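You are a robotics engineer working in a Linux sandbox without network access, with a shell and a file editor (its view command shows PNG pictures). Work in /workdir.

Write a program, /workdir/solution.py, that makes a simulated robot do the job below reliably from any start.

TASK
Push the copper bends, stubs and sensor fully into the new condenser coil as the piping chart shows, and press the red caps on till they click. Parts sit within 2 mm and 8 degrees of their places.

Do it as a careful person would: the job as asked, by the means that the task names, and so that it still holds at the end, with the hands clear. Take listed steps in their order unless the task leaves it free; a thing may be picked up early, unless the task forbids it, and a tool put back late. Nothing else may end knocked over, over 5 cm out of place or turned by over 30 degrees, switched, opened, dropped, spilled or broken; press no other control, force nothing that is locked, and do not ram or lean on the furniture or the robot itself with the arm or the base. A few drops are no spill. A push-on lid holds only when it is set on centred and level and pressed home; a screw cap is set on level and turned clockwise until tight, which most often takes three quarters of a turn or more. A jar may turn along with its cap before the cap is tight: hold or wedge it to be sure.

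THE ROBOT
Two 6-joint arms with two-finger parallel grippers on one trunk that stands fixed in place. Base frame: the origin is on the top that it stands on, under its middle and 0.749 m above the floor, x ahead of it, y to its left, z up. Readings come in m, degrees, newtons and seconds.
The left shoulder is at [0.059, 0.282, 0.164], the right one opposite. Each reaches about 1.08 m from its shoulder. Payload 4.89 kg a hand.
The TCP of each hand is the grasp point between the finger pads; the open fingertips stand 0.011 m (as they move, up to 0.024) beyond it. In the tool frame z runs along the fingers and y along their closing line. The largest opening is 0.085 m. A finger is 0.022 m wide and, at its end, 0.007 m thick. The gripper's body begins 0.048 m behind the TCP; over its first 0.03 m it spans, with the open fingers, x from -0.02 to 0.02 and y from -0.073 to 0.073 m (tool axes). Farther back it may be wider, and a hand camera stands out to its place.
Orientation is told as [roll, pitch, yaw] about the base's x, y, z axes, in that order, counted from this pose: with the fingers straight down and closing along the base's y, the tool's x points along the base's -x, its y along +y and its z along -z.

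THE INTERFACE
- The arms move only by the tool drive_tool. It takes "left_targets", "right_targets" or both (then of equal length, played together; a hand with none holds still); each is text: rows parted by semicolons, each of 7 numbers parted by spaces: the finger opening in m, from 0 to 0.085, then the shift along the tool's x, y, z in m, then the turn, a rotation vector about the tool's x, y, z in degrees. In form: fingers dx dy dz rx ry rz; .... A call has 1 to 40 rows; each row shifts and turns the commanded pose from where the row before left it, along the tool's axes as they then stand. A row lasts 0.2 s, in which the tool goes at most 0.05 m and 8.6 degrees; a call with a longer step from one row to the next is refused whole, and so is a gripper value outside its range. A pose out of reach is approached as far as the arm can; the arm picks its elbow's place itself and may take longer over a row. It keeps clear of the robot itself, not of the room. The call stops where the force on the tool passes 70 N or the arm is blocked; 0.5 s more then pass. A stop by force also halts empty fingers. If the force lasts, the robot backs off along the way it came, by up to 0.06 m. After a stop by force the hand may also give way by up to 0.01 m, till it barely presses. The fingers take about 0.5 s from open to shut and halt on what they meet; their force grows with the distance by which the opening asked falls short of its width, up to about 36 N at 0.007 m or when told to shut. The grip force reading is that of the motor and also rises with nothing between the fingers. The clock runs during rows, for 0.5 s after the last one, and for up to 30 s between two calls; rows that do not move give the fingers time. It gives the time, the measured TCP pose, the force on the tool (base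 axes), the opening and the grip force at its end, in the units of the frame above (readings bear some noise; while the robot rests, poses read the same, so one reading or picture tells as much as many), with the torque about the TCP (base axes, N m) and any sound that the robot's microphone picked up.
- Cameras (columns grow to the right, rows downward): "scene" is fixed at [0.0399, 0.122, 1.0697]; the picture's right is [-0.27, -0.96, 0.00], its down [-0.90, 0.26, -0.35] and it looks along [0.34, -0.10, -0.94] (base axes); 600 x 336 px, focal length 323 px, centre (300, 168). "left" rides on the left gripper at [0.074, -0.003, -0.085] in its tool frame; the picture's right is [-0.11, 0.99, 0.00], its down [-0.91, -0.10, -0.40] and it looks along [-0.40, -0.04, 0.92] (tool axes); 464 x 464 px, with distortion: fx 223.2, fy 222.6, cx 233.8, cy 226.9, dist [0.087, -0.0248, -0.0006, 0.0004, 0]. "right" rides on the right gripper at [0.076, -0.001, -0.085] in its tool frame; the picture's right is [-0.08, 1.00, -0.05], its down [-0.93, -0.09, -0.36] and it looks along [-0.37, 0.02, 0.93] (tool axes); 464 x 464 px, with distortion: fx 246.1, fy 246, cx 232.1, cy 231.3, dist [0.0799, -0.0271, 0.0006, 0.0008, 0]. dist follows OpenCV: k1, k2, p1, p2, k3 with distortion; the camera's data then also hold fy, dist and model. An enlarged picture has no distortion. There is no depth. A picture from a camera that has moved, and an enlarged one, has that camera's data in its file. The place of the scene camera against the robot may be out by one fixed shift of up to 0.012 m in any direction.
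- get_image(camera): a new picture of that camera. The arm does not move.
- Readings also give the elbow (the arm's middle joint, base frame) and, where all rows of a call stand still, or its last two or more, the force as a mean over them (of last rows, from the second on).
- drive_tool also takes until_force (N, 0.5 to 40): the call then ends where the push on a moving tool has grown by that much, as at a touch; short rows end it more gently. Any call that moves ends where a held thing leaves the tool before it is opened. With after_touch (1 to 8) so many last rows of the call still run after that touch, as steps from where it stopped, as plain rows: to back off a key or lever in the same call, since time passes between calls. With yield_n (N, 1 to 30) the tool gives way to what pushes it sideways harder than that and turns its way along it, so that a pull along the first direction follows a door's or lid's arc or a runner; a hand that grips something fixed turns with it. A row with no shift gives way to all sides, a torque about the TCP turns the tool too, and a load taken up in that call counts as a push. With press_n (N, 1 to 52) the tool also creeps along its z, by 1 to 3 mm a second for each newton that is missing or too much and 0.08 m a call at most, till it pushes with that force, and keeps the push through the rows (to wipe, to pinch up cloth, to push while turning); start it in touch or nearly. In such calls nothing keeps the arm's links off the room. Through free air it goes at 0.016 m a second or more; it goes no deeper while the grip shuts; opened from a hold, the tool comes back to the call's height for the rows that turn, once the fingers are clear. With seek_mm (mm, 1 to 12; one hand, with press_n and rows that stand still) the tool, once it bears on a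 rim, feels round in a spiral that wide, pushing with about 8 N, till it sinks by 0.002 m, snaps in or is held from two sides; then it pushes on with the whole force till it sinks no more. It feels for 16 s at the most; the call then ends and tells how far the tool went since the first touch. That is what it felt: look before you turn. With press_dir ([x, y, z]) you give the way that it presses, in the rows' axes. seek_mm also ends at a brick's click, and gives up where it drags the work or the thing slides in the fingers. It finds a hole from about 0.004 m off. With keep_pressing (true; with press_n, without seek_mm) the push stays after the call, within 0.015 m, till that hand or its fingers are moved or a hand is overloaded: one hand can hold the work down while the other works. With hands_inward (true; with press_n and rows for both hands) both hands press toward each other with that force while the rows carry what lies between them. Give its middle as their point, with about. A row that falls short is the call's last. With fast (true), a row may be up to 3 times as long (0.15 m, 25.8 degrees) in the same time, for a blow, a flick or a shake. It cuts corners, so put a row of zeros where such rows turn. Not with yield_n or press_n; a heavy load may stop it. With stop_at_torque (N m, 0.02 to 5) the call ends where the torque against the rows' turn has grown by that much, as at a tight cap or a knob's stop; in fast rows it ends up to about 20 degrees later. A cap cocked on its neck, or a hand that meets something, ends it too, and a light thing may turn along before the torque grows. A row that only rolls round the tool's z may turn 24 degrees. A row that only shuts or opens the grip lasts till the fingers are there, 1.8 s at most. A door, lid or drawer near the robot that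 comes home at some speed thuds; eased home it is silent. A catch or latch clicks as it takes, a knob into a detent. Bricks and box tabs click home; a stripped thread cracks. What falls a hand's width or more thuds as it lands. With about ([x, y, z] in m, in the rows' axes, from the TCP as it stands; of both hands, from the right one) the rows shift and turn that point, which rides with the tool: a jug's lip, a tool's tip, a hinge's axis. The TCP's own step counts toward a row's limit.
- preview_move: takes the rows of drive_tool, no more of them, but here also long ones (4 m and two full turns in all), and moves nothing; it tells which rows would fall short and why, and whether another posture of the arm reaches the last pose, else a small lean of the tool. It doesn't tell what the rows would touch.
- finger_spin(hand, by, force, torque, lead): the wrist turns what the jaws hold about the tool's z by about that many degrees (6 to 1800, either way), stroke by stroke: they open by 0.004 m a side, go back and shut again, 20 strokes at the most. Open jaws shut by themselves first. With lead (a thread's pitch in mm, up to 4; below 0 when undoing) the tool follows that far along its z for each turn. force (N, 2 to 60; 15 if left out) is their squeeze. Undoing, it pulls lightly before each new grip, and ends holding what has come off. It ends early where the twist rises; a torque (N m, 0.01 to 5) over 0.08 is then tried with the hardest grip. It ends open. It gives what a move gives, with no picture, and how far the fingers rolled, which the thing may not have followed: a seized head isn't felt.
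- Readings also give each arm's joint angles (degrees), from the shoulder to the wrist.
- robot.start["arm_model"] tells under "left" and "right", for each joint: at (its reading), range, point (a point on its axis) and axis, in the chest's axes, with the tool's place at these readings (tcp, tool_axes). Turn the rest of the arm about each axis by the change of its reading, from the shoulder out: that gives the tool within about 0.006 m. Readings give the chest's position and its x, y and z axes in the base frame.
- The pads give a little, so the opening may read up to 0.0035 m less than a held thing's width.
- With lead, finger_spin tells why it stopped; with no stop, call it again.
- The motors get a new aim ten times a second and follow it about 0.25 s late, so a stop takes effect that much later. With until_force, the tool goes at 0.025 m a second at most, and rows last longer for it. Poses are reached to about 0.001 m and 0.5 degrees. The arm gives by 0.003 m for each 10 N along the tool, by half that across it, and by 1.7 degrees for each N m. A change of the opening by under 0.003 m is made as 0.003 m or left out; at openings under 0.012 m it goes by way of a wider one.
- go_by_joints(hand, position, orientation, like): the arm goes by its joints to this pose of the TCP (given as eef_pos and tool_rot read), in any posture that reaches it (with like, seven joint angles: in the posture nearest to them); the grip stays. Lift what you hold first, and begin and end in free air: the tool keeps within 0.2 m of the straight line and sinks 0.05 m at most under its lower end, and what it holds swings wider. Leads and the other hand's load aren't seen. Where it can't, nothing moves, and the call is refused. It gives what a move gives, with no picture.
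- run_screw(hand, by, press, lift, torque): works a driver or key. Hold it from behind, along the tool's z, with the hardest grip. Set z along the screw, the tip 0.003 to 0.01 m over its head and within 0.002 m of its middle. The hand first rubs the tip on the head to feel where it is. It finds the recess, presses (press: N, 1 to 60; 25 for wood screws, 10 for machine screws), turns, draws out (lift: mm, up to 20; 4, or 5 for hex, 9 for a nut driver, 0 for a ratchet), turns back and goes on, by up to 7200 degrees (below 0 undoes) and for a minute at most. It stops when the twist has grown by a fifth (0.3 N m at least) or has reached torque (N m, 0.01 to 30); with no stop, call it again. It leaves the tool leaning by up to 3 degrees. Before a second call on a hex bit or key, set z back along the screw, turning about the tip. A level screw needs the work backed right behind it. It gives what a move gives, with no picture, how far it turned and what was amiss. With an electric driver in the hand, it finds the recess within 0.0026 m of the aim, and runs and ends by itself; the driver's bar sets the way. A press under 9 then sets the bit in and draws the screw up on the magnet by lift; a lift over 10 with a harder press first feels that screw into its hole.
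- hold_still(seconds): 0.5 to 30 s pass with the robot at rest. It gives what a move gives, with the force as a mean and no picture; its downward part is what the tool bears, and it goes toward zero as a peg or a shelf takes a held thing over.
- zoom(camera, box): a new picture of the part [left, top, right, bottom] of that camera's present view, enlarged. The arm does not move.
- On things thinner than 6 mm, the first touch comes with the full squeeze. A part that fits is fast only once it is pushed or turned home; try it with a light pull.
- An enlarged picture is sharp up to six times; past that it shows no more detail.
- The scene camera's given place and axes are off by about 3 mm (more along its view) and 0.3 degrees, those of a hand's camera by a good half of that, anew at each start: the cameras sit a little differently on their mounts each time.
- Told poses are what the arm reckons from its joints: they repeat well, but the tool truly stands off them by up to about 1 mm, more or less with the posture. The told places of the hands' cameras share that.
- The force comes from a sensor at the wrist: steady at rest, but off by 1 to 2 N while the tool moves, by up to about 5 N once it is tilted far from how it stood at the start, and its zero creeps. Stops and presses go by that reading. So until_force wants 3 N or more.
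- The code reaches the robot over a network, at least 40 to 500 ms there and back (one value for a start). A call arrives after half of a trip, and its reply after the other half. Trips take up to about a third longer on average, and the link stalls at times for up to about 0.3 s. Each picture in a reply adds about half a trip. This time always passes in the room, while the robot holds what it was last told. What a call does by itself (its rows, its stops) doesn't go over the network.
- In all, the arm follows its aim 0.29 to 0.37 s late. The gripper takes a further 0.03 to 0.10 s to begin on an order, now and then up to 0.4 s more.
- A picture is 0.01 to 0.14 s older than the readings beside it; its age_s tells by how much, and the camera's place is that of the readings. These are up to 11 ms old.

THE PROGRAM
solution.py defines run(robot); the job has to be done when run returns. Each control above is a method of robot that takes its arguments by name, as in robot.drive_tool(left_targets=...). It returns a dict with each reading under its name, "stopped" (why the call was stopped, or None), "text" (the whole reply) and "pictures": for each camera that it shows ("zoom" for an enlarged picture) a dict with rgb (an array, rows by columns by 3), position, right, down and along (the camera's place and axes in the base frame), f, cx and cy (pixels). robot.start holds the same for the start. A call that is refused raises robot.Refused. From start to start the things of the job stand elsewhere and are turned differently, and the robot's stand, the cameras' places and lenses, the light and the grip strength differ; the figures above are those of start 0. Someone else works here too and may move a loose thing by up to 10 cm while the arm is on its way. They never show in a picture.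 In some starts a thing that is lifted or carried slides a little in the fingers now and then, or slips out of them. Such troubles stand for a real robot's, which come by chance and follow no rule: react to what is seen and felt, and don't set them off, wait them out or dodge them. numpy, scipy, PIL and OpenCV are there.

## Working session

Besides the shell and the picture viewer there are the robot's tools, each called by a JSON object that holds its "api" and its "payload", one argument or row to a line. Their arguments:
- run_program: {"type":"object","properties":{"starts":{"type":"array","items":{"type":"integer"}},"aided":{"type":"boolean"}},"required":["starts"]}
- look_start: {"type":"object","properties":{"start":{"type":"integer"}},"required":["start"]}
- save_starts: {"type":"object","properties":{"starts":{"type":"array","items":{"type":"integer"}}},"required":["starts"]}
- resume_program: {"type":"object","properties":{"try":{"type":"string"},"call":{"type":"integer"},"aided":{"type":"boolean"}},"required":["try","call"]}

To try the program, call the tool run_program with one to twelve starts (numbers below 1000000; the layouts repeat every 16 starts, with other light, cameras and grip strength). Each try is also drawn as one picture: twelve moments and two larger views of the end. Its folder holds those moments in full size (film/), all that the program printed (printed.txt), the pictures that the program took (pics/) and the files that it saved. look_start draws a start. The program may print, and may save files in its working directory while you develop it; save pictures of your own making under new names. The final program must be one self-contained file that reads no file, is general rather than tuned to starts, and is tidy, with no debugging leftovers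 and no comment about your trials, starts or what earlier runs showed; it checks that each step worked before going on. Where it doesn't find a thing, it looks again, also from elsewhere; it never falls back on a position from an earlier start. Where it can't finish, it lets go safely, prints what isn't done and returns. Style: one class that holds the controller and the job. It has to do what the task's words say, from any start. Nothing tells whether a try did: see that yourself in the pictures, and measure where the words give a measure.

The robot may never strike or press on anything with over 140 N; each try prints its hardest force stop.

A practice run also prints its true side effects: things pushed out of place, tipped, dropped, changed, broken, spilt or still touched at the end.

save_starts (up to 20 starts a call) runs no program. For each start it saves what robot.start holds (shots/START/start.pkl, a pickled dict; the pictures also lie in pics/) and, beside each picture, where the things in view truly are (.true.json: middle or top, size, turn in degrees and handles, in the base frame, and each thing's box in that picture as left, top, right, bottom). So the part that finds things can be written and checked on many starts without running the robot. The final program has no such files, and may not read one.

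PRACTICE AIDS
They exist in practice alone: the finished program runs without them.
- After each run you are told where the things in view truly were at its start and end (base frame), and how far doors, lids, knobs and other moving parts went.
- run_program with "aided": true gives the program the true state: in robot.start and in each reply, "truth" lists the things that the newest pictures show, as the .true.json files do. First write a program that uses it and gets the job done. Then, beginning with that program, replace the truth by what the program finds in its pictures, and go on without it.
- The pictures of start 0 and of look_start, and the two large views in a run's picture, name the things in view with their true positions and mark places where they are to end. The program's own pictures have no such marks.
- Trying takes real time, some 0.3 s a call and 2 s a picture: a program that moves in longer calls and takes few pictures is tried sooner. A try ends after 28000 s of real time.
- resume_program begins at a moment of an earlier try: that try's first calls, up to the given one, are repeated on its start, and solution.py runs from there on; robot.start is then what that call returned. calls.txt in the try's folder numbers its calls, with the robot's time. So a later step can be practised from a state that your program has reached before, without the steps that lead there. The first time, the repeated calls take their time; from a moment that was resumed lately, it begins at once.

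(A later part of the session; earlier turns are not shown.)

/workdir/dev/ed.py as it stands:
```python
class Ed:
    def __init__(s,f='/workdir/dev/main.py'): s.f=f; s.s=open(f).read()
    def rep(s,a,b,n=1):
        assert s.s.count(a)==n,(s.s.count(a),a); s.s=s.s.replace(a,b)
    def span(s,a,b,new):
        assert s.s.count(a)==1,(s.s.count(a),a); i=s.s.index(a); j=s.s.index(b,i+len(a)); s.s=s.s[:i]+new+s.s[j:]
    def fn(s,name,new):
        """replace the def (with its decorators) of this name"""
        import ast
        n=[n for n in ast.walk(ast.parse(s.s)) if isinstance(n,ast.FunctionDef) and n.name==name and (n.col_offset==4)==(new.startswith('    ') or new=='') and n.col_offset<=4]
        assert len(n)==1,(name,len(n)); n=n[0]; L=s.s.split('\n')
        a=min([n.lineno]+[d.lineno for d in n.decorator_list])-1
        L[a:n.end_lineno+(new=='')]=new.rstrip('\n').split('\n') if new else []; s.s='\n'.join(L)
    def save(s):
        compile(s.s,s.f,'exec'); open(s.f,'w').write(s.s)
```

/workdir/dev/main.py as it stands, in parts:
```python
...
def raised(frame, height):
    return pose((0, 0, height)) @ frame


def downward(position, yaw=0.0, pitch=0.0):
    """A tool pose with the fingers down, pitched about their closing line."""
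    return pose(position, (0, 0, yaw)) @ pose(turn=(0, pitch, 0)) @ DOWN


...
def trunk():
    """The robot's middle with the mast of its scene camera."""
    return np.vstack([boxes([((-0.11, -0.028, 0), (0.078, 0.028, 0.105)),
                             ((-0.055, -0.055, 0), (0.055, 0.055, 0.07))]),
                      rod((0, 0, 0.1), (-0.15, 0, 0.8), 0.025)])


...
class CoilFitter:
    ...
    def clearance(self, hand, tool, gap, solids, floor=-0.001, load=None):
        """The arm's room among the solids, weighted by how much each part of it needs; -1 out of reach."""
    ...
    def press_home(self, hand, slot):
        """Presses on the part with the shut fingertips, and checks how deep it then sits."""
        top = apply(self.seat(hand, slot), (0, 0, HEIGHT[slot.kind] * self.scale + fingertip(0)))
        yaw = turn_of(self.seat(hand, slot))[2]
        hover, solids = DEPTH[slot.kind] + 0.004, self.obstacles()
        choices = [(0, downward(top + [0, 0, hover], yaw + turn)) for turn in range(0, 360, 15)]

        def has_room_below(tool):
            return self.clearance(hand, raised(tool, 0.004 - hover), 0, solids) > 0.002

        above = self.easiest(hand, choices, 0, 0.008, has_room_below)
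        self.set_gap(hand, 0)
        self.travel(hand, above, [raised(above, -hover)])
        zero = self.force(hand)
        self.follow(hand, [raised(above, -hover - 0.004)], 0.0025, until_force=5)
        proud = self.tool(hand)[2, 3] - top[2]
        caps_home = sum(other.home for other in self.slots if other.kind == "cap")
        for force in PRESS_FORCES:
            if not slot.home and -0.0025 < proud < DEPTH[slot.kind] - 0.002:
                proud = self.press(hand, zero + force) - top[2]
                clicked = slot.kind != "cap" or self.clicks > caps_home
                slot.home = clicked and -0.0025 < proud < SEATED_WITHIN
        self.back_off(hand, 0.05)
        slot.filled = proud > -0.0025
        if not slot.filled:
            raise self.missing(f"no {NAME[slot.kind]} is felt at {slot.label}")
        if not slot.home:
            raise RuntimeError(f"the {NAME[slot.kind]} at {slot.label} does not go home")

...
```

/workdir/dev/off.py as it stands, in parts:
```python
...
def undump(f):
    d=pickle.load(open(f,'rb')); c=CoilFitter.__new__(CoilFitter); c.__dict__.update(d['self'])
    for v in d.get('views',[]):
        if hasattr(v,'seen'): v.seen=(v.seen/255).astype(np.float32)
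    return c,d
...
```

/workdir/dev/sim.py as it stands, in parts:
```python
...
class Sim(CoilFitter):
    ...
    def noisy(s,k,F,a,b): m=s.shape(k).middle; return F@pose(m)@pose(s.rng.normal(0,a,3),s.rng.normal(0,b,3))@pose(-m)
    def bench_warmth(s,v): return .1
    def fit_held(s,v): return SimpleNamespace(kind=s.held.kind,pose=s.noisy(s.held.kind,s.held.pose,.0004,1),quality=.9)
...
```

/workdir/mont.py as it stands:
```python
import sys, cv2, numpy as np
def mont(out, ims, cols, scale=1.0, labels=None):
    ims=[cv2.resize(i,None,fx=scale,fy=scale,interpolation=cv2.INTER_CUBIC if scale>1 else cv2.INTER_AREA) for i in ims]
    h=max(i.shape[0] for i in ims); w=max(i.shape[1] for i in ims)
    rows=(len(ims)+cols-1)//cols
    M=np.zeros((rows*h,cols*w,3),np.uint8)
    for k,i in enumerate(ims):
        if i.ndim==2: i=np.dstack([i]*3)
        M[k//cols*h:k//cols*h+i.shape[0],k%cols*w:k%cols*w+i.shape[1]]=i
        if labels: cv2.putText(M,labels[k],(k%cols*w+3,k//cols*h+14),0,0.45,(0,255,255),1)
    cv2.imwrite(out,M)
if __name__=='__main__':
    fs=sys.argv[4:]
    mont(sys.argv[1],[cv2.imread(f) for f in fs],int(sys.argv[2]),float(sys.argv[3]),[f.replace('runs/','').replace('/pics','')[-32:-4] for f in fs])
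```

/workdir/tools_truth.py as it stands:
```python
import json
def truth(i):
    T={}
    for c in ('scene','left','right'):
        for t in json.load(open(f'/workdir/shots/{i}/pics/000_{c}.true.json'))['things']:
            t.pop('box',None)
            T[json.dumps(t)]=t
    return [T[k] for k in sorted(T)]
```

{"api": "resume_program", "payload": {
  "try": "018_start62",
  "call": 300,
  "aided": true
}}

```text
start 62: the program crashed; ended at 511 s after 10 calls; force stops 0; side effects: short bend is still touched; picture: runs/019_start62/film.png
truly, at the start (base frame, m): short return bend middle [0.387, 0.22, 0.016], turned 128.0 degrees; short return bend middle [0.423, 0.039, 0.016], turned 126.0 degrees; short return bend middle [0.358, -0.019, 0.016], turned -120.0 degrees; short return bend middle [0.398, -0.407, 0.016], turned -80.0 degrees; short return bend middle [0.443, -0.557, 0.016], turned -91.0 degrees; short return bend middle [0.384, -0.093, 0.016], turned 124.0 degrees; short return bend middle [0.289, -0.584, 0.016], turned 19.0 degrees; tall crossover bend middle [0.261, 0.145, 0.032], turned -87.0 degrees; necked liquid stub middle [0.395, 0.109, 0.019], turned -167.0 degrees; tall crossover bend middle [0.296, -0.464, 0.032], turned -87.0 degrees; necked liquid stub middle [0.329, -0.344, 0.019], turned -6.0 degrees; collared gas stub middle [0.279, -0.211, 0.03], turned 134.0 degrees; red dust cap middle [0.335, -0.124, 0.005], turned -26.0 degrees; red dust cap middle [0.341, -0.183, 0.005], turned 14.0 degrees; piping chart middle [0.521, -0.203, 0.126], turned -85.0 degrees
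truly, at the end (base frame, m): short return bend middle [0.224, 0.01, 0.103], turned 153.0 degrees; short return bend middle [0.213, -0.029, 0.103], turned -87.0 degrees; short return bend middle [0.229, -0.084, 0.103], turned 153.0 degrees; short return bend middle [0.256, -0.294, 0.103], turned 93.0 degrees; short return bend middle [0.236, -0.193, 0.103], turned 33.0 degrees; short return bend middle [0.239, -0.24, 0.103], turned 153.0 degrees; short return bend middle [0.232, -0.131, 0.103], turned -146.0 degrees; short return bend middle [0.245, -0.334, 0.103], turned -27.0 degrees; collared gas stub middle [0.131, -0.037, 0.022], turned -107.0 degrees; tall crossover bend middle [0.296, -0.464, 0.032], turned -87.0 degrees; necked liquid stub middle [0.329, -0.344, 0.019], turned -6.0 degrees; collared gas stub middle [0.279, -0.211, 0.03], turned 134.0 degrees; blue coil sensor middle [0.285, 0.039, 0.018], turned 121.0 degrees; red dust cap middle [0.335, -0.124, 0.005], turned -26.0 degrees; red dust cap middle [0.341, -0.183, 0.005], turned 14.0 degrees; piping chart middle [0.521, -0.203, 0.126], turned -85.0 degrees
 0.0
right_grip_force: 23.6
right_joint angles: [-16.1, -52.2, 0.0, 147.9, 95.5, 90.1, 10.4]
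right_elbow: [-0.261, -0.32, 0.424]
right joints allow a turn about the tool's z of: [160.0, -180.0]
[ 0.9 -1.3  8.9  0.   0.   0. ] 
 t: 503.9
right_eef_pos: [0.2448, -0.3346, 0.1437]
right_tool_rot: [-0.1, 0.0, -26.5]
right_wrist_force: [-0.3, 2.8, 21.0]
right_torque: [0.02, -0.01, -0.02]
right_opening: 0.0
right_grip_force: 22.7
right_joint angles: [-16.1, -52.2, 0.0, 147.9, 95.6, 90.1, 10.4]
right_elbow: [-0.261, -0.32, 0.424]
right joints allow a turn about the tool's z of: [160.0, -180.0]
[ 0.9 -1.3  9.   0.   0.   0. ] 
 t: 505.7
right_eef_pos: [0.2447, -0.3347, 0.1437]
right_tool_rot: [-0.1, 0.0, -26.5]
right_wrist_force: [-1.0, 2.4, 21.0]
right_torque: [0.06, -0.05, -0.03]
right_opening: 0.0
right_grip_force: 22.5
right_joint angles: [-16.1, -52.2, 0.0, 147.9, 95.5, 90.1, 10.4]
right_elbow: [-0.261, -0.32, 0.424]
right joints allow a turn about the tool's z of: [160.0, -180.0]
[ 0.9 -1.3  9.   0.   0.   0. ] 
 t: 507.6
right_eef_pos: [0.2435, -0.3347, 0.1442]
right_tool_rot: [-0.3, 0.3, -26.5]
right_wrist_force: [-7.3, 2.7, 25.0]
right_torque: [-0.01, 0.06, -0.02]
right_opening: 0.0
right_grip_force: 26.6
right_joint angles: [-16.1, -52.3, 0.0, 147.8, 95.1, 90.2, 10.3]
right_elbow: [-0.261, -0.32, 0.424]
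right joints allow a turn about the tool's z of: [160.0, -180.0]
[ 0.8 -1.1  7.8  0.   0.   0. ] 
 t: 509.3
right_eef_pos: [0.2437, -0.3348, 0.144]
right_tool_rot: [-0.3, 0.2, -26.4]
right_wrist_force: [-5.3, 1.8, 21.8]
right_torque: [0.0, 0.01, 0.0]
right_opening: 0.0
right_grip_force: 23.0
right_joint angles: [-16.2, -52.3, 0.0, 147.8, 95.2, 90.2, 10.3]
right_elbow: [-0.261, -0.32, 0.424]
right joints allow a turn about the tool's z of: [160.0, -180.0]
[ 0.9 -1.2  8.8  0.   0.   0. ] 
 t: 511.1
right_eef_pos: [0.2437, -0.3348, 0.144]
right_tool_rot: [-0.3, 0.2, -26.4]
right_wrist_force: [-5.4, 1.9, 21.8]
right_torque: [0.0, 0.0, -0.01]
right_opening: 0.0
right_grip_force: 22.6
right_joint angles: [-16.2, -52.3, 0.0, 147.8, 95.2, 90.2, 10.3]
right_elbow: [-0.261, -0.32, 0.424]
right joints allow a turn about the tool's z of: [160.0, -180.0]
Traceback (most recent call last):
  File "solution.py", line 1805, in run
    raise KeyError
KeyError
```

```bash
cd /workdir/dev; python3 - <<'EOF'
from ed import Ed
e=Ed()
e.rep('''        choices = [(0, downward(top + [0, 0, hover], yaw + turn)) for turn in range(0, 360, 15)]
''','''        tools = [downward(top + [0, 0, hover], yaw + turn) for turn in range(0, 360, 15)]
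        # To press, the arm aims deeper than it gets, and it takes no aim that is too close to itself.
        choices = [(3 * (self.clearance(hand, raised(tool, -hover - 0.022), 0, trunk()) < 0), tool)
                   for tool in tools]
''')
e.save()
from off import *
c,d=undump('../runs/018_start62/023_held.pkl')
for dz in (0,-.004,-.008,-.012,-.022):
    print(dz,[round(c.clearance('right',downward((.2448,-.3346,.1437+dz),y),0,trunk()),3) for y in (-26.5,0,30,60,90,-60,-90)])
EOF
time python3 sim.py 0 16 | tail -20
```

```text
0 [np.float64(0.021), np.float64(0.025), np.float64(0.043), np.float64(0.043), np.float64(0.043), np.float64(0.043), np.float64(0.043)]
-0.004 [np.float64(0.012), np.float64(0.017), np.float64(0.043), np.float64(0.043), np.float64(0.043), np.float64(0.043), np.float64(0.043)]
-0.008 [np.float64(0.004), np.float64(0.008), np.float64(0.043), np.float64(0.043), np.float64(0.043), np.float64(0.043), np.float64(0.043)]
-0.012 [np.float64(-0.004), np.float64(0.0), np.float64(0.044), np.float64(0.044), np.float64(0.044), np.float64(0.044), np.float64(0.044)]
-0.022 [np.float64(-0.024), np.float64(-0.019), np.float64(0.036), np.float64(0.046), np.float64(0.046), np.float64(0.042), np.float64(0.046)]
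1: home 0 y -0.03 t 25 cpu 0 drops 0 downs 0
     CRASH self.tone[hand, "whole"] = self.tone_of(views), self.tone_of(wide)
                                                        ~~~~~~~~~~~~^^^^^^^
  File "/workdir/dev/main.py", line 803, in tone_of
    plate = colours(END_PLATE * self.scale)
  File "/workdir/dev/main.py", line 800, in colours
    return np.vstack([sample(blurred(view.rgb, 1.5), project(view, apply(self.work, spots)))
                                     ^^^^^^^^
AttributeError: 'types.SimpleNamespace' object has no attribute 'rgb'

real	0m0.613s
user	0m0.739s
sys	0m0.090s
```

```bash
cd /workdir/dev; grep -n "bench_warmth\|wood" *.py | grep -v "^main_v\|^blue" | cut -c1-200; sed -i 's/bench_warmth/tone_of/' sim.py; time python3 sim.py 0 16 | tail -30 | cut -c1-200
```

```text
c2.py:20:        o.append('grey %5.2f %5.2f %.1f'%tuple(m[0])+''.join(' %s %5.2f %5.2f'%(n,*(x-m[0])[:2]) for n,x in zip(('wood','rack','cu','red'),m[1:])))
main.py:807:        wood = colours(lattice((-0.1, -0.08, 0.08, 0.1, 0.12), np.linspace(-0.2, 0.2, 41), 0)) * gains
main.py:808:        log = np.log(wood[wood[:, 0] > 1.1 * wood[:, 2] + 15] + 8)
sim.py:77:    def bench_warmth(s,v): return .1
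1: home 17 y -0.03 t 817 cpu 16 drops 0 downs 0
0: home 17 y -0.01 t 827 cpu 17 drops 0 downs 0
2: home 17 y -0.03 t 810 cpu 16 drops 0 downs 0
3: home 17 y -0.16 t 839 cpu 17 drops 0 downs 0
4: home 17 y -0.01 t 884 cpu 52 drops 0 downs 2
     slow short 18s
6: home 17 y -0.04 t 823 cpu 16 drops 0 downs 0
5: home 17 y -0.10 t 895 cpu 96 drops 0 downs 2
     slow short 25s
     slow short 20s
     slow cap 16s
8: home 17 y -0.06 t 829 cpu 17 drops 0 downs 0
7: home 17 y -0.09 t 923 cpu 60 drops 0 downs 2
     slow short 22s
9: home 17 y -0.15 t 823 cpu 18 drops 0 downs 0
11: home 17 y -0.28 t 848 cpu 18 drops 0 downs 0
12: home 17 y -0.07 t 820 cpu 16 drops 0 downs 0
10: home 17 y -0.15 t 880 cpu 66 drops 0 downs 2
     slow short 25s
14: home 17 y -0.16 t 802 cpu 17 drops 0 downs 0
     survey views 10
13: home 17 y -0.06 t 912 cpu 49 drops 0 downs 2
     slow short 17s
15: home 17 y 0.01 t 811 cpu 15 drops 0 downs 0
real	4m20.164s
user	6m43.529s
sys	1m42.311s
```

```bash
cd /workdir; cp dev/main.py dev/main_v9.py; cp dev/main.py solution.py; awk 'length>110' solution.py; python3 -m pyflakes solution.py 2>&1 | head; grep -n "print\|open(" solution.py
```

```text
python3.13: No module named pyflakes
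1737:            print("Setback:", trouble)
1791:            print("Not done:", ", ".join(undone) or "no part is fitted")
1793:            print("All parts are pressed home.")
```

{"api": "run_program", "payload": {
  "starts": [64,65,66,67,68,69,70,71,72,73,74,75],
  "aided": false
}}

```text
start 64: the program ran to its end; ended at 1326 s after 624 calls; force stops 1, the hardest at 70 N; side effects: none; picture: runs/020_start64/film.png
truly, at the start (base frame, m): short return bend middle [0.48, 0.374, 0.01], turned -121.0 degrees; short return bend middle [0.541, 0.283, 0.01], turned 82.0 degrees; short return bend middle [0.208, 0.332, 0.01], turned 121.0 degrees; short return bend middle [0.413, 0.41, 0.01], turned 75.0 degrees; short return bend middle [0.439, -0.16, 0.01], turned -117.0 degrees; short return bend middle [0.436, -0.428, 0.01], turned -75.0 degrees; short return bend middle [0.198, -0.427, 0.01], turned 73.0 degrees; short return bend middle [0.482, -0.335, 0.01], turned 116.0 degrees; tall crossover bend middle [0.374, 0.302, 0.026], turned -93.0 degrees; necked liquid stub middle [0.24, 0.064, 0.014], turned -95.0 degrees; collared gas stub middle [0.444, 0.158, 0.017], turned -113.0 degrees; tall crossover bend middle [0.353, -0.319, 0.026], turned -92.0 degrees; necked liquid stub middle [0.366, -0.396, 0.014], turned -8.0 degrees; collared gas stub middle [0.343, -0.43, 0.017], turned -91.0 degrees; blue coil sensor middle [0.379, 0.061, 0.012], turned 63.0 degrees; red dust cap middle [0.239, -0.09, 0.0], turned -61.0 degrees
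truly, at the end (base frame, m): short return bend middle [0.325, 0.158, 0.096], turned 148.0 degrees; short return bend middle [0.31, 0.12, 0.096], turned 88.0 degrees; short return bend middle [0.322, 0.065, 0.096], turned 148.0 degrees; short return bend middle [0.32, 0.019, 0.096], turned 28.0 degrees; short return bend middle [0.313, -0.183, 0.096], turned 148.0 degrees; short return bend middle [0.328, -0.145, 0.096], turned 88.0 degrees; short return bend middle [0.318, -0.043, 0.096], turned -152.0 degrees; short return bend middle [0.317, -0.09, 0.096], turned 148.0 degrees; tall crossover bend middle [0.322, 0.065, 0.105], turned -122.0 degrees; necked liquid stub middle [0.333, -0.005, 0.1], turned -143.0 degrees; tall crossover bend middle [0.316, -0.09, 0.105], turned -122.0 degrees; necked liquid stub middle [0.305, -0.02, 0.1], turned -69.0 degrees; collared gas stub middle [0.302, -0.144, 0.103], turned -93.0 degrees; blue coil sensor middle [0.277, -0.011, 0.085], turned 33.0 degrees; red dust cap middle [0.337, 0.119, 0.124], turned -68.0 degrees; red dust cap middle [0.302, -0.144, 0.124], turned 6.0 degrees
Setback: what looked like a necked stub is none on a closer look
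Setback: the cap is no longer where it was
All parts are pressed home.

start 65: the program ran to its end; ended at 1196 s after 639 calls; force stops 0; side effects: none; picture: runs/020_start65/film.png
truly, at the start (base frame, m): short return bend middle [0.618, 0.343, 0.018], turned -126.0 degrees; short return bend middle [0.228, 0.119, 0.018], turned -139.0 degrees; short return bend middle [0.314, 0.387, 0.018], turned -147.0 degrees; short return bend middle [0.214, 0.259, 0.018], turned 117.0 degrees; short return bend middle [0.291, -0.227, 0.018], turned 114.0 degrees; short return bend middle [0.443, -0.431, 0.018], turned -47.0 degrees; short return bend middle [0.584, -0.284, 0.018], turned 115.0 degrees; short return bend middle [0.658, -0.35, 0.018], turned 78.0 degrees; tall crossover bend middle [0.38, 0.276, 0.033], turned -85.0 degrees; necked liquid stub middle [0.431, 0.051, 0.021], turned 1.0 degrees; collared gas stub middle [0.545, 0.274, 0.024], turned 130.0 degrees; tall crossover bend middle [0.431, -0.332, 0.033], turned -85.0 degrees; necked liquid stub middle [0.617, -0.375, 0.021], turned -52.0 degrees; collared gas stub middle [0.464, -0.055, 0.024], turned -107.0 degrees; blue coil sensor middle [0.29, 0.018, 0.02], turned 51.0 degrees; red dust cap middle [0.296, -0.116, 0.008], turned 91.0 degrees
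truly, at the end (base frame, m): short return bend middle [0.356, 0.043, 0.101], turned 155.0 degrees; short return bend middle [0.36, -0.002, 0.101], turned -145.0 degrees; short return bend middle [0.349, 0.132, 0.101], turned 155.0 degrees; short return bend middle [0.339, 0.094, 0.101], turned 95.0 degrees; short return bend middle [0.376, -0.195, 0.101], turned 155.0 degrees; short return bend middle [0.386, -0.157, 0.101], turned -85.0 degrees; short return bend middle [0.365, -0.062, 0.101], turned -145.0 degrees; short return bend middle [0.369, -0.106, 0.101], turned -25.0 degrees; tall crossover bend middle [0.357, 0.043, 0.109], turned 65.0 degrees; necked liquid stub middle [0.375, -0.023, 0.104], turned -21.0 degrees; collared gas stub middle [0.365, 0.096, 0.107], turned 71.0 degrees; tall crossover bend middle [0.369, -0.106, 0.109], turned 65.0 degrees; necked liquid stub middle [0.35, -0.04, 0.104], turned -85.0 degrees; collared gas stub middle [0.36, -0.159, 0.107], turned 177.0 degrees; blue coil sensor middle [0.323, -0.034, 0.09], turned 42.0 degrees; red dust cap middle [0.36, -0.159, 0.128], turned 95.0 degrees
Setback: the short bend has slipped
All parts are pressed home.

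start 66: the program ran to its end; ended at 1152 s after 591 calls; force stops 0; side effects: none; picture: runs/020_start66/film.png
truly, at the start (base frame, m): short return bend middle [0.223, 0.166, 0.015], turned 36.0 degrees; short return bend middle [0.361, 0.354, 0.015], turned -13.0 degrees; short return bend middle [0.409, 0.16, 0.015], turned -44.0 degrees; short return bend middle [0.412, 0.014, 0.019], turned -141.0 degrees; short return bend middle [0.276, 0.025, 0.015], turned 100.0 degrees; short return bend middle [0.592, -0.289, 0.015], turned -74.0 degrees; short return bend middle [0.432, -0.421, 0.015], turned -49.0 degrees; short return bend middle [0.505, -0.163, 0.015], turned 136.0 degrees; tall crossover bend middle [0.384, 0.274, 0.03], turned -87.0 degrees; necked liquid stub middle [0.466, 0.382, 0.018], turned -95.0 degrees; collared gas stub middle [0.467, -0.071, 0.021], turned 51.0 degrees; tall crossover bend middle [0.414, -0.335, 0.03], turned -87.0 degrees; necked liquid stub middle [0.515, -0.045, 0.018], turned -103.0 degrees; collared gas stub middle [0.514, -0.284, 0.021], turned 109.0 degrees; red dust cap middle [0.252, -0.309, 0.005], turned -125.0 degrees; piping chart middle [0.632, -0.017, 0.129], turned -88.0 degrees
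truly, at the end (base frame, m): short return bend middle [0.336, 0.097, 0.1], turned -87.0 degrees; short return bend middle [0.347, 0.135, 0.1], turned -27.0 degrees; short return bend middle [0.351, 0.044, 0.1], turned -27.0 degrees; short return bend middle [0.357, -0.063, 0.1], turned -147.0 degrees; short return bend middle [0.354, -0.002, 0.1], turned -147.0 degrees; short return bend middle [0.359, -0.109, 0.1], turned -27.0 degrees; short return bend middle [0.375, -0.162, 0.1], turned -87.0 degrees; short return bend middle [0.364, -0.2, 0.1], turned 153.0 degrees; tall crossover bend middle [0.352, 0.044, 0.108], turned 63.0 degrees; necked liquid stub middle [0.368, -0.024, 0.103], turned -149.0 degrees; tall crossover bend middle [0.359, -0.109, 0.108], turned 63.0 degrees; necked liquid stub middle [0.342, -0.041, 0.103], turned -75.0 degrees; collared gas stub middle [0.349, -0.163, 0.106], turned 115.0 degrees; red dust cap middle [0.362, 0.098, 0.127], turned -115.0 degrees; red dust cap middle [0.349, -0.163, 0.127], turned -120.0 degrees; blue test plug middle [0.356, 0.532, 0.003], turned 108.0 degrees
All parts are pressed home.

start 67: the program ran to its end; ended at 1024 s after 574 calls; force stops 1, the hardest at 70 N; side effects: none; picture: runs/020_start67/film.png
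truly, at the start (base frame, m): short return bend middle [0.457, 0.25, 0.012], turned -68.0 degrees; short return bend middle [0.247, -0.002, 0.012], turned -75.0 degrees; short return bend middle [0.429, -0.023, 0.012], turned -111.0 degrees; short return bend middle [0.563, 0.105, 0.012], turned -26.0 degrees; short return bend middle [0.238, -0.089, 0.012], turned -62.0 degrees; short return bend middle [0.424, -0.199, 0.012], turned -122.0 degrees; short return bend middle [0.441, -0.297, 0.012], turned -159.0 degrees; short return bend middle [0.562, -0.503, 0.012], turned -155.0 degrees; tall crossover bend middle [0.403, 0.141, 0.029], turned -95.0 degrees; necked liquid stub middle [0.32, 0.241, 0.016], turned 140.0 degrees; collared gas stub middle [0.44, -0.127, 0.019], turned -156.0 degrees; tall crossover bend middle [0.351, -0.466, 0.029], turned -95.0 degrees; collared gas stub middle [0.238, -0.299, 0.019], turned -110.0 degrees; blue coil sensor middle [0.496, -0.092, 0.014], turned -180.0 degrees; red dust cap middle [0.504, 0.046, 0.002], turned -63.0 degrees; red dust cap middle [0.194, -0.396, 0.002], turned 22.0 degrees
truly, at the end (base frame, m): short return bend middle [0.347, 0.014, 0.1], turned -35.0 degrees; short return bend middle [0.331, -0.024, 0.1], turned 85.0 degrees; short return bend middle [0.34, -0.08, 0.1], turned 145.0 degrees; short return bend middle [0.318, -0.331, 0.1], turned -35.0 degrees; short return bend middle [0.335, -0.127, 0.1], turned 25.0 degrees; short return bend middle [0.33, -0.19, 0.1], turned -155.0 degrees; short return bend middle [0.326, -0.237, 0.1], turned 145.0 degrees; short return bend middle [0.335, -0.293, 0.1], turned -95.0 degrees; tall crossover bend middle [0.34, -0.08, 0.108], turned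 -125.0 degrees; necked liquid stub middle [0.347, -0.152, 0.104], turned 165.0 degrees; collared gas stub middle [0.308, -0.291, 0.106], turned -159.0 degrees; tall crossover bend middle [0.326, -0.237, 0.108], turned -125.0 degrees; necked liquid stub middle [0.319, -0.165, 0.104], turned 108.0 degrees; blue coil sensor middle [0.29, -0.156, 0.088], turned 176.0 degrees; red dust cap middle [0.308, -0.291, 0.128], turned -67.0 degrees; red dust cap middle [0.358, -0.026, 0.128], turned 18.0 degrees
All parts are pressed home.

start 68: the program ran to its end; ended at 2502 s after 1087 calls; force stops 0; side effects: none; picture: runs/020_start68/film.png
truly, at the start (base frame, m): short return bend middle [0.34, 0.39, 0.012], turned 124.0 degrees; short return bend middle [0.217, 0.176, -0.001], turned 99.0 degrees; short return bend middle [0.221, 0.237, 0.012], turned -62.0 degrees; short return bend middle [0.395, 0.061, 0.012], turned -9.0 degrees; short return bend middle [0.409, -0.035, 0.012], turned 88.0 degrees; short return bend middle [0.399, -0.414, 0.012], turned -131.0 degrees; short return bend middle [0.357, -0.024, 0.012], turned -75.0 degrees; short return bend middle [0.139, -0.291, 0.012], turned -130.0 degrees; tall crossover bend middle [0.355, 0.285, 0.027], turned -95.0 degrees; collared gas stub middle [0.445, 0.127, 0.018], turned -36.0 degrees; tall crossover bend middle [0.304, -0.323, 0.027], turned -95.0 degrees; blue coil sensor middle [0.359, -0.135, 0.014], turned -81.0 degrees; red dust cap middle [0.359, -0.172, 0.002], turned -64.0 degrees; red dust cap middle [0.45, -0.245, 0.002], turned -27.0 degrees; piping chart middle [0.564, 0.0, 0.124], turned -99.0 degrees
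truly, at the end (base frame, m): short return bend middle [0.3, 0.149, 0.095], turned 146.0 degrees; short return bend middle [0.284, -0.045, 0.095], turned 25.0 degrees; short return bend middle [0.293, 0.06, 0.095], turned -35.0 degrees; short return bend middle [0.285, 0.113, 0.095], turned 85.0 degrees; short return bend middle [0.281, -0.09, 0.095], turned 145.0 degrees; short return bend middle [0.289, -0.144, 0.095], turned -95.0 degrees; short return bend middle [0.289, 0.015, 0.095], turned -155.0 degrees; short return bend middle [0.273, -0.179, 0.095], turned 145.0 degrees; tall crossover bend middle [0.293, 0.06, 0.103], turned -125.0 degrees; necked liquid stub middle [0.3, -0.009, 0.098], turned 145.0 degrees; collared gas stub middle [0.31, 0.111, 0.101], turned 50.0 degrees; tall crossover bend middle [0.28, -0.09, 0.103], turned -125.0 degrees; collared gas stub middle [0.263, -0.141, 0.101], turned 8.0 degrees; red dust cap middle [0.31, 0.111, 0.122], turned 127.0 degrees; red dust cap middle [0.263, -0.141, 0.122], turned -30.0 degrees; brown test plug middle [0.359, 0.644, 0.0], turned 115.0 degrees
Setback: the short bend has slipped
Setback: the short bend has slipped
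Setback: the short bend has slipped
Setback: the short bend has slipped
Setback: the short bend has slipped
Setback: the fingers missed the short bend
Setback: what looked like a short bend is none on a closer look
Setback: the short bend has slipped
Setback: what looked like a short bend is none on a closer look
All parts are pressed home.

start 69: the program ran to its end; ended at 3051 s after 1351 calls; force stops 1, the hardest at 70 N; side effects: none; picture: runs/020_start69/film.png
truly, at the start (base frame, m): short return bend middle [0.461, 0.008, 0.019], turned -64.0 degrees; short return bend middle [0.358, 0.323, 0.019], turned -152.0 degrees; short return bend middle [0.188, -0.043, 0.019], turned 149.0 degrees; short return bend middle [0.45, -0.103, 0.019], turned 99.0 degrees; short return bend middle [0.406, -0.178, 0.019], turned -131.0 degrees; short return bend middle [0.46, -0.357, 0.019], turned -128.0 degrees; short return bend middle [0.222, -0.145, 0.006], turned -69.0 degrees; short return bend middle [0.178, -0.323, 0.019], turned 78.0 degrees; tall crossover bend middle [0.37, 0.217, 0.035], turned -92.0 degrees; collared gas stub middle [0.276, 0.072, 0.033], turned 10.0 degrees; tall crossover bend middle [0.341, -0.387, 0.035], turned -94.0 degrees; necked liquid stub middle [0.216, -0.219, 0.022], turned 82.0 degrees; collared gas stub middle [0.289, -0.527, 0.025], turned 110.0 degrees; blue coil sensor middle [0.208, 0.051, 0.021], turned 31.0 degrees; red dust cap middle [0.252, -0.033, 0.009], turned 0.0 degrees; red dust cap middle [0.259, -0.314, 0.009], turned 152.0 degrees
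truly, at the end (base frame, m): short return bend middle [0.319, 0.073, 0.105], turned -33.0 degrees; short return bend middle [0.304, 0.035, 0.105], turned -93.0 degrees; short return bend middle [0.302, -0.269, 0.105], turned 147.0 degrees; short return bend middle [0.307, -0.176, 0.105], turned 147.0 degrees; short return bend middle [0.318, -0.231, 0.105], turned -93.0 degrees; short return bend middle [0.507, -0.388, 0.007], turned -1.0 degrees; short return bend middle [0.312, -0.067, 0.105], turned -153.0 degrees; short return bend middle [0.309, -0.129, 0.105], turned 27.0 degrees; tall crossover bend middle [0.307, -0.176, 0.114], turned -123.0 degrees; necked liquid stub middle [0.297, -0.105, 0.109], turned -37.0 degrees; collared gas stub middle [0.331, 0.033, 0.112], turned 8.0 degrees; tall crossover bend middle [0.341, -0.387, 0.035], turned -94.0 degrees; necked liquid stub middle [0.325, -0.091, 0.109], turned 108.0 degrees; collared gas stub middle [0.291, -0.23, 0.112], turned 107.0 degrees; red dust cap middle [0.331, 0.033, 0.133], turned -1.0 degrees; red dust cap middle [0.291, -0.23, 0.133], turned -136.0 degrees
Setback: the short bend has slipped
Setback: the right hand has no room there
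Setback: the left hand has no room there
Setback: the right hand has no room there
Setback: what looked like a necked stub is none on a closer look
Setback: what looked like a necked stub is none on a closer look
Setback: the collared stub is gone on a closer look
Setback: what looked like a necked stub is none on a closer look
Setback: what looked like a sensor is none on a closer look
Setback: what looked like a sensor is none on a closer look
Setback: what looked like a sensor is none on a closer look
Setback: what looked like a necked stub is none on a closer look
Setback: the necked stub is gone on a closer look
Setback: what looked like a necked stub is none on a closer look
Setback: what looked like a necked stub is none on a closer look
Setback: what looked like a sensor is none on a closer look
Setback: what looked like a necked stub is none on a closer look
Setback: what looked like a sensor is none on a closer look
Setback: what looked like a collared stub is none on a closer look
Setback: what looked like a necked stub is none on a closer look
Setback: the right hand has no room there
Setback: the left hand has no room there
Setback: the right hand has no room there
Setback: what looked like a necked stub is none on a closer look
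Setback: what looked like a necked stub is none on a closer look
Setback: the necked stub is gone on a closer look
Setback: what looked like a necked stub is none on a closer look
Setback: what looked like a sensor is none on a closer look
Setback: what looked like a sensor is none on a closer look
Setback: what looked like a sensor is none on a closer look
Setback: the necked stub is gone on a closer look
Setback: what looked like a necked stub is none on a closer look
Setback: what looked like a necked stub is none on a closer look
Setback: what looked like a sensor is none on a closer look
Setback: what looked like a sensor is none on a closer look
Setback: the necked stub is gone on a closer look
Setback: the left hand was held up
Setback: the left hand was held up
Not done: short bend at front 4-back 4, tall bend at front 5-back 3

start 70: the program ran to its end; ended at 1252 s after 625 calls; force stops 0; side effects: none; picture: runs/020_start70/film.png
truly, at the start (base frame, m): short return bend middle [0.233, 0.184, 0.011], turned -9.0 degrees; short return bend middle [0.392, 0.039, 0.016], turned 5.0 degrees; short return bend middle [0.467, 0.147, 0.011], turned -46.0 degrees; short return bend middle [0.372, 0.373, 0.011], turned -131.0 degrees; short return bend middle [0.194, -0.246, 0.011], turned 135.0 degrees; short return bend middle [0.173, -0.29, 0.011], turned -171.0 degrees; short return bend middle [0.42, -0.464, 0.011], turned -21.0 degrees; short return bend middle [0.268, -0.454, 0.011], turned 66.0 degrees; tall crossover bend middle [0.402, 0.258, 0.027], turned -97.0 degrees; necked liquid stub middle [0.581, 0.222, 0.015], turned -174.0 degrees; collared gas stub middle [0.511, 0.304, 0.018], turned -23.0 degrees;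 tall crossover bend middle [0.33, -0.347, 0.027], turned -97.0 degrees; collared gas stub middle [0.4, -0.186, 0.018], turned -5.0 degrees; blue coil sensor middle [0.438, 0.0, 0.013], turned 82.0 degrees; red dust cap middle [0.259, 0.144, 0.002], turned -154.0 degrees; red dust cap middle [0.475, 0.008, 0.002], turned -128.0 degrees
truly, at the end (base frame, m): short return bend middle [0.325, 0.09, 0.096], turned 83.0 degrees; short return bend middle [0.327, -0.009, 0.096], turned 23.0 degrees; short return bend middle [0.332, 0.036, 0.096], turned -37.0 degrees; short return bend middle [0.343, 0.126, 0.096], turned 143.0 degrees; short return bend middle [0.303, -0.205, 0.096], turned 143.0 degrees; short return bend middle [0.319, -0.07, 0.096], turned -157.0 degrees; short return bend middle [0.314, -0.115, 0.096], turned -37.0 degrees; short return bend middle [0.321, -0.169, 0.096], turned 83.0 degrees; tall crossover bend middle [0.332, 0.036, 0.104], turned -127.0 degrees; necked liquid stub middle [0.337, -0.033, 0.099], turned -177.0 degrees; tall crossover bend middle [0.314, -0.115, 0.104], turned -127.0 degrees; necked liquid stub middle [0.309, -0.045, 0.099], turned -30.0 degrees; red dust cap middle [0.351, 0.087, 0.123], turned -159.0 degrees; red dust cap middle [0.295, -0.166, 0.123], turned -136.0 degrees; blue test plug middle [0.389, 0.576, 0.0], turned 81.0 degrees; yellow test plug middle [0.334, 0.568, 0.0], turned 54.0 degrees
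Setback: the necked stub has slipped
All parts are pressed home.

start 71: the program ran to its end; ended at 1142 s after 626 calls; force stops 0; side effects: none; picture: runs/020_start71/film.png
truly, at the start (base frame, m): short return bend middle [0.306, 0.325, 0.016], turned 92.0 degrees; short return bend middle [0.554, 0.252, 0.016], turned -22.0 degrees; short return bend middle [0.246, 0.168, 0.016], turned 103.0 degrees; short return bend middle [0.25, -0.021, 0.016], turned 36.0 degrees; short return bend middle [0.272, -0.513, 0.016], turned -47.0 degrees; short return bend middle [0.409, -0.196, 0.004], turned -47.0 degrees; short return bend middle [0.419, -0.298, 0.016], turned -13.0 degrees; short return bend middle [0.499, -0.454, 0.016], turned 145.0 degrees; tall crossover bend middle [0.403, 0.209, 0.031], turned -94.0 degrees; necked liquid stub middle [0.454, 0.071, 0.019], turned -156.0 degrees; collared gas stub middle [0.248, 0.041, 0.022], turned -107.0 degrees; tall crossover bend middle [0.364, -0.4, 0.031], turned -94.0 degrees; necked liquid stub middle [0.422, -0.129, 0.019], turned 55.0 degrees; collared gas stub middle [0.254, -0.207, 0.022], turned 167.0 degrees; blue coil sensor middle [0.43, -0.013, 0.018], turned 110.0 degrees; red dust cap middle [0.484, 0.116, 0.006], turned -25.0 degrees
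truly, at the end (base frame, m): short return bend middle [0.351, 0.071, 0.099], turned 146.0 degrees; short return bend middle [0.336, 0.035, 0.099], turned 86.0 degrees; short return bend middle [0.345, -0.018, 0.099], turned 146.0 degrees; short return bend middle [0.33, -0.256, 0.099], turned -34.0 degrees; short return bend middle [0.345, -0.22, 0.099], turned 86.0 degrees; short return bend middle [0.342, -0.063, 0.099], turned -154.0 degrees; short return bend middle [0.339, -0.122, 0.099], turned 26.0 degrees; short return bend middle [0.336, -0.167, 0.099], turned 146.0 degrees; tall crossover bend middle [0.346, -0.018, 0.107], turned -124.0 degrees; necked liquid stub middle [0.354, -0.086, 0.102], turned 139.0 degrees; collared gas stub middle [0.319, -0.218, 0.105], turned -109.0 degrees; tall crossover bend middle [0.336, -0.167, 0.107], turned -124.0 degrees; necked liquid stub middle [0.327, -0.099, 0.102], turned 5.0 degrees; collared gas stub middle [0.362, 0.033, 0.105], turned -109.0 degrees; red dust cap middle [0.362, 0.033, 0.126], turned -15.0 degrees; red dust cap middle [0.319, -0.218, 0.126], turned 122.0 degrees
All parts are pressed home.

start 72: the program ran to its end; ended at 1011 s after 577 calls; force stops 1, the hardest at 70 N; side effects: none; picture: runs/020_start72/film.png
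truly, at the start (base frame, m): short return bend middle [0.603, 0.191, 0.018], turned 136.0 degrees; short return bend middle [0.438, -0.114, 0.018], turned -90.0 degrees; short return bend middle [0.518, 0.232, 0.018], turned 101.0 degrees; short return bend middle [0.246, 0.286, 0.018], turned -105.0 degrees; short return bend middle [0.276, -0.482, 0.018], turned -87.0 degrees; short return bend middle [0.323, -0.477, 0.018], turned -35.0 degrees; short return bend middle [0.498, -0.395, 0.018], turned -130.0 degrees; short return bend middle [0.409, -0.483, 0.018], turned 66.0 degrees; tall crossover bend middle [0.405, 0.241, 0.034], turned -93.0 degrees; necked liquid stub middle [0.433, -0.045, 0.021], turned -62.0 degrees; collared gas stub middle [0.471, -0.141, 0.024], turned -110.0 degrees; tall crossover bend middle [0.371, -0.368, 0.034], turned -93.0 degrees; necked liquid stub middle [0.479, -0.243, 0.021], turned -125.0 degrees; collared gas stub middle [0.418, -0.226, 0.024], turned -65.0 degrees; blue coil sensor middle [0.25, 0.016, 0.02], turned 58.0 degrees; red dust cap middle [0.571, 0.309, 0.008], turned -55.0 degrees
truly, at the end (base frame, m): short return bend middle [0.348, 0.017, 0.105], turned 147.0 degrees; short return bend middle [0.334, -0.232, 0.105], turned -33.0 degrees; short return bend middle [0.338, 0.073, 0.105], turned -93.0 degrees; short return bend middle [0.353, 0.111, 0.105], turned 147.0 degrees; short return bend middle [0.35, -0.195, 0.105], turned 87.0 degrees; short return bend middle [0.339, -0.139, 0.105], turned -33.0 degrees; short return bend middle [0.342, -0.092, 0.105], turned -153.0 degrees; short return bend middle [0.346, -0.029, 0.105], turned 27.0 degrees; tall crossover bend middle [0.348, 0.017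, 0.113], turned -123.0 degrees; necked liquid stub middle [0.33, -0.068, 0.108], turned -78.0 degrees; collared gas stub middle [0.365, 0.071, 0.111], turned -111.0 degrees; tall crossover bend middle [0.339, -0.139, 0.113], turned -123.0 degrees; necked liquid stub middle [0.358, -0.054, 0.108], turned -102.0 degrees; collared gas stub middle [0.323, -0.193, 0.111], turned -59.0 degrees; blue coil sensor middle [0.301, -0.059, 0.093], turned 55.0 degrees; red dust cap middle [0.365, 0.071, 0.133], turned -57.0 degrees
All parts are pressed home.

start 73: the program ran to its end; ended at 1275 s after 588 calls; force stops 0; side effects: none; picture: runs/020_start73/film.png
truly, at the start (base frame, m): short return bend middle [0.469, -0.039, 0.015], turned -47.0 degrees; short return bend middle [0.66, 0.094, 0.015], turned 73.0 degrees; short return bend middle [0.205, -0.071, 0.015], turned 167.0 degrees; short return bend middle [0.307, 0.265, 0.015], turned -135.0 degrees; short return bend middle [0.456, -0.253, 0.015], turned -35.0 degrees; short return bend middle [0.482, -0.312, 0.015], turned -10.0 degrees; short return bend middle [0.322, -0.557, 0.015], turned -3.0 degrees; short return bend middle [0.244, -0.293, 0.015], turned -158.0 degrees; tall crossover bend middle [0.415, 0.155, 0.031], turned -93.0 degrees; necked liquid stub middle [0.468, 0.223, 0.018], turned 7.0 degrees; collared gas stub middle [0.504, -0.112, 0.021], turned -179.0 degrees; tall crossover bend middle [0.381, -0.454, 0.031], turned -93.0 degrees; necked liquid stub middle [0.454, -0.178, 0.018], turned -93.0 degrees; collared gas stub middle [0.329, -0.448, 0.029], turned -17.0 degrees; blue coil sensor middle [0.413, -0.137, 0.017], turned 176.0 degrees; red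 dust cap middle [0.447, -0.099, 0.005], turned -128.0 degrees
truly, at the end (base frame, m): short return bend middle [0.345, -0.314, 0.1], turned -33.0 degrees; short return bend middle [0.356, -0.116, 0.1], turned 27.0 degrees; short return bend middle [0.348, -0.017, 0.1], turned -93.0 degrees; short return bend middle [0.363, 0.021, 0.1], turned 147.0 degrees; short return bend middle [0.359, -0.071, 0.1], turned -33.0 degrees; short return bend middle [0.35, -0.223, 0.1], turned -33.0 degrees; short return bend middle [0.361, -0.277, 0.1], turned 87.0 degrees; short return bend middle [0.353, -0.178, 0.1], turned -153.0 degrees; tall crossover bend middle [0.359, -0.07, 0.108], turned -123.0 degrees; necked liquid stub middle [0.368, -0.14, 0.103], turned -59.0 degrees; collared gas stub middle [0.334, -0.276, 0.106], turned 175.0 degrees; tall crossover bend middle [0.35, -0.223, 0.108], turned -123.0 degrees; necked liquid stub middle [0.341, -0.154, 0.103], turned -22.0 degrees; blue coil sensor middle [0.313, -0.145, 0.088], turned 176.0 degrees; red dust cap middle [0.334, -0.276, 0.127], turned 96.0 degrees; red dust cap middle [0.375, -0.018, 0.127], turned -176.0 degrees
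All parts are pressed home.

start 74: the program ran to its end; ended at 1091 s after 623 calls; force stops 0; side effects: none; picture: runs/020_start74/film.png
truly, at the start (base frame, m): short return bend middle [0.451, 0.28, 0.014], turned 93.0 degrees; short return bend middle [0.508, 0.159, 0.014], turned -53.0 degrees; short return bend middle [0.35, 0.272, 0.014], turned -65.0 degrees; short return bend middle [0.422, -0.036, 0.014], turned -13.0 degrees; short return bend middle [0.228, -0.192, 0.014], turned -154.0 degrees; short return bend middle [0.455, -0.209, 0.014], turned -118.0 degrees; short return bend middle [0.385, -0.295, 0.001], turned 84.0 degrees; short return bend middle [0.175, -0.539, 0.014], turned -141.0 degrees; tall crossover bend middle [0.394, 0.162, 0.03], turned -94.0 degrees; necked liquid stub middle [0.414, 0.256, 0.017], turned -122.0 degrees; collared gas stub middle [0.465, 0.03, 0.02], turned -80.0 degrees; tall crossover bend middle [0.348, -0.453, 0.03], turned -94.0 degrees; necked liquid stub middle [0.427, -0.28, 0.017], turned 42.0 degrees; collared gas stub middle [0.319, -0.572, 0.02], turned 23.0 degrees; blue coil sensor middle [0.225, -0.042, 0.016], turned 146.0 degrees; red dust cap middle [0.221, -0.271, 0.004], turned 121.0 degrees
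truly, at the end (base frame, m): short return bend middle [0.332, -0.068, 0.099], turned 146.0 degrees; short return bend middle [0.323, -0.014, 0.099], turned 86.0 degrees; short return bend middle [0.338, 0.023, 0.099], turned -34.0 degrees; short return bend middle [0.314, -0.313, 0.099], turned -34.0 degrees; short return bend middle [0.324, -0.176, 0.099], turned -154.0 degrees; short return bend middle [0.33, -0.277, 0.099], turned -94.0 degrees; short return bend middle [0.329, -0.114, 0.099], turned 26.0 degrees; short return bend middle [0.321, -0.222, 0.099], turned -34.0 degrees; tall crossover bend middle [0.332, -0.068, 0.107], turned -124.0 degrees; necked liquid stub middle [0.34, -0.138, 0.103], turned -96.0 degrees; collared gas stub middle [0.304, -0.275, 0.106], turned -84.0 degrees; tall crossover bend middle [0.321, -0.222, 0.107], turned -124.0 degrees; necked liquid stub middle [0.313, -0.152, 0.103], turned -6.0 degrees; blue coil sensor middle [0.285, -0.143, 0.088], turned 139.0 degrees; red dust cap middle [0.349, -0.016, 0.127], turned -165.0 degrees; red dust cap middle [0.304, -0.275, 0.127], turned -15.0 degrees
All parts are pressed home.

start 75: the program ran to its end; ended at 1123 s after 577 calls; force stops 1, the hardest at 77 N; side effects: none; picture: runs/020_start75/film.png
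truly, at the start (base frame, m): short return bend middle [0.342, 0.142, 0.012], turned -9.0 degrees; short return bend middle [0.248, 0.151, 0.012], turned 155.0 degrees; short return bend middle [0.525, 0.02, 0.012], turned -163.0 degrees; short return bend middle [0.405, -0.197, 0.012], turned -6.0 degrees; short return bend middle [0.28, -0.729, 0.012], turned 39.0 degrees; short return bend middle [0.455, -0.404, 0.012], turned -104.0 degrees; short return bend middle [0.211, -0.334, 0.012], turned 104.0 degrees; short return bend middle [0.32, -0.507, 0.012], turned 155.0 degrees; tall crossover bend middle [0.383, 0.017, 0.028], turned -96.0 degrees; necked liquid stub middle [0.437, -0.101, 0.015], turned -61.0 degrees; collared gas stub middle [0.396, -0.245, 0.018], turned -148.0 degrees; tall crossover bend middle [0.324, -0.59, 0.028], turned -96.0 degrees; necked liquid stub middle [0.168, -0.672, 0.015], turned -171.0 degrees; collared gas stub middle [0.464, -0.578, 0.018], turned -30.0 degrees; blue coil sensor middle [0.386, -0.353, 0.014], turned -62.0 degrees; red dust cap middle [0.236, -0.148, 0.002], turned -50.0 degrees
truly, at the end (base frame, m): short return bend middle [0.326, -0.111, 0.099], turned -36.0 degrees; short return bend middle [0.309, -0.149, 0.099], turned -96.0 degrees; short return bend middle [0.293, -0.454, 0.099], turned 144.0 degrees; short return bend middle [0.312, -0.251, 0.099], turned 24.0 degrees; short return bend middle [0.317, -0.204, 0.099], turned -36.0 degrees; short return bend middle [0.31, -0.416, 0.099], turned -96.0 degrees; short return bend middle [0.306, -0.314, 0.099], turned 25.0 degrees; short return bend middle [0.301, -0.36, 0.099], turned 144.0 degrees; tall crossover bend middle [0.317, -0.205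, 0.107], turned -126.0 degrees; necked liquid stub middle [0.295, -0.289, 0.102], turned -45.0 degrees; collared gas stub middle [0.336, -0.151, 0.105], turned -155.0 degrees; tall crossover bend middle [0.301, -0.361, 0.107], turned -126.0 degrees; necked liquid stub middle [0.323, -0.276, 0.102], turned 179.0 degrees; collared gas stub middle [0.283, -0.414, 0.105], turned -35.0 degrees; blue coil sensor middle [0.267, -0.279, 0.087], turned 161.0 degrees; red dust cap middle [0.336, -0.151, 0.127], turned -23.0 degrees
All parts are pressed home.
```

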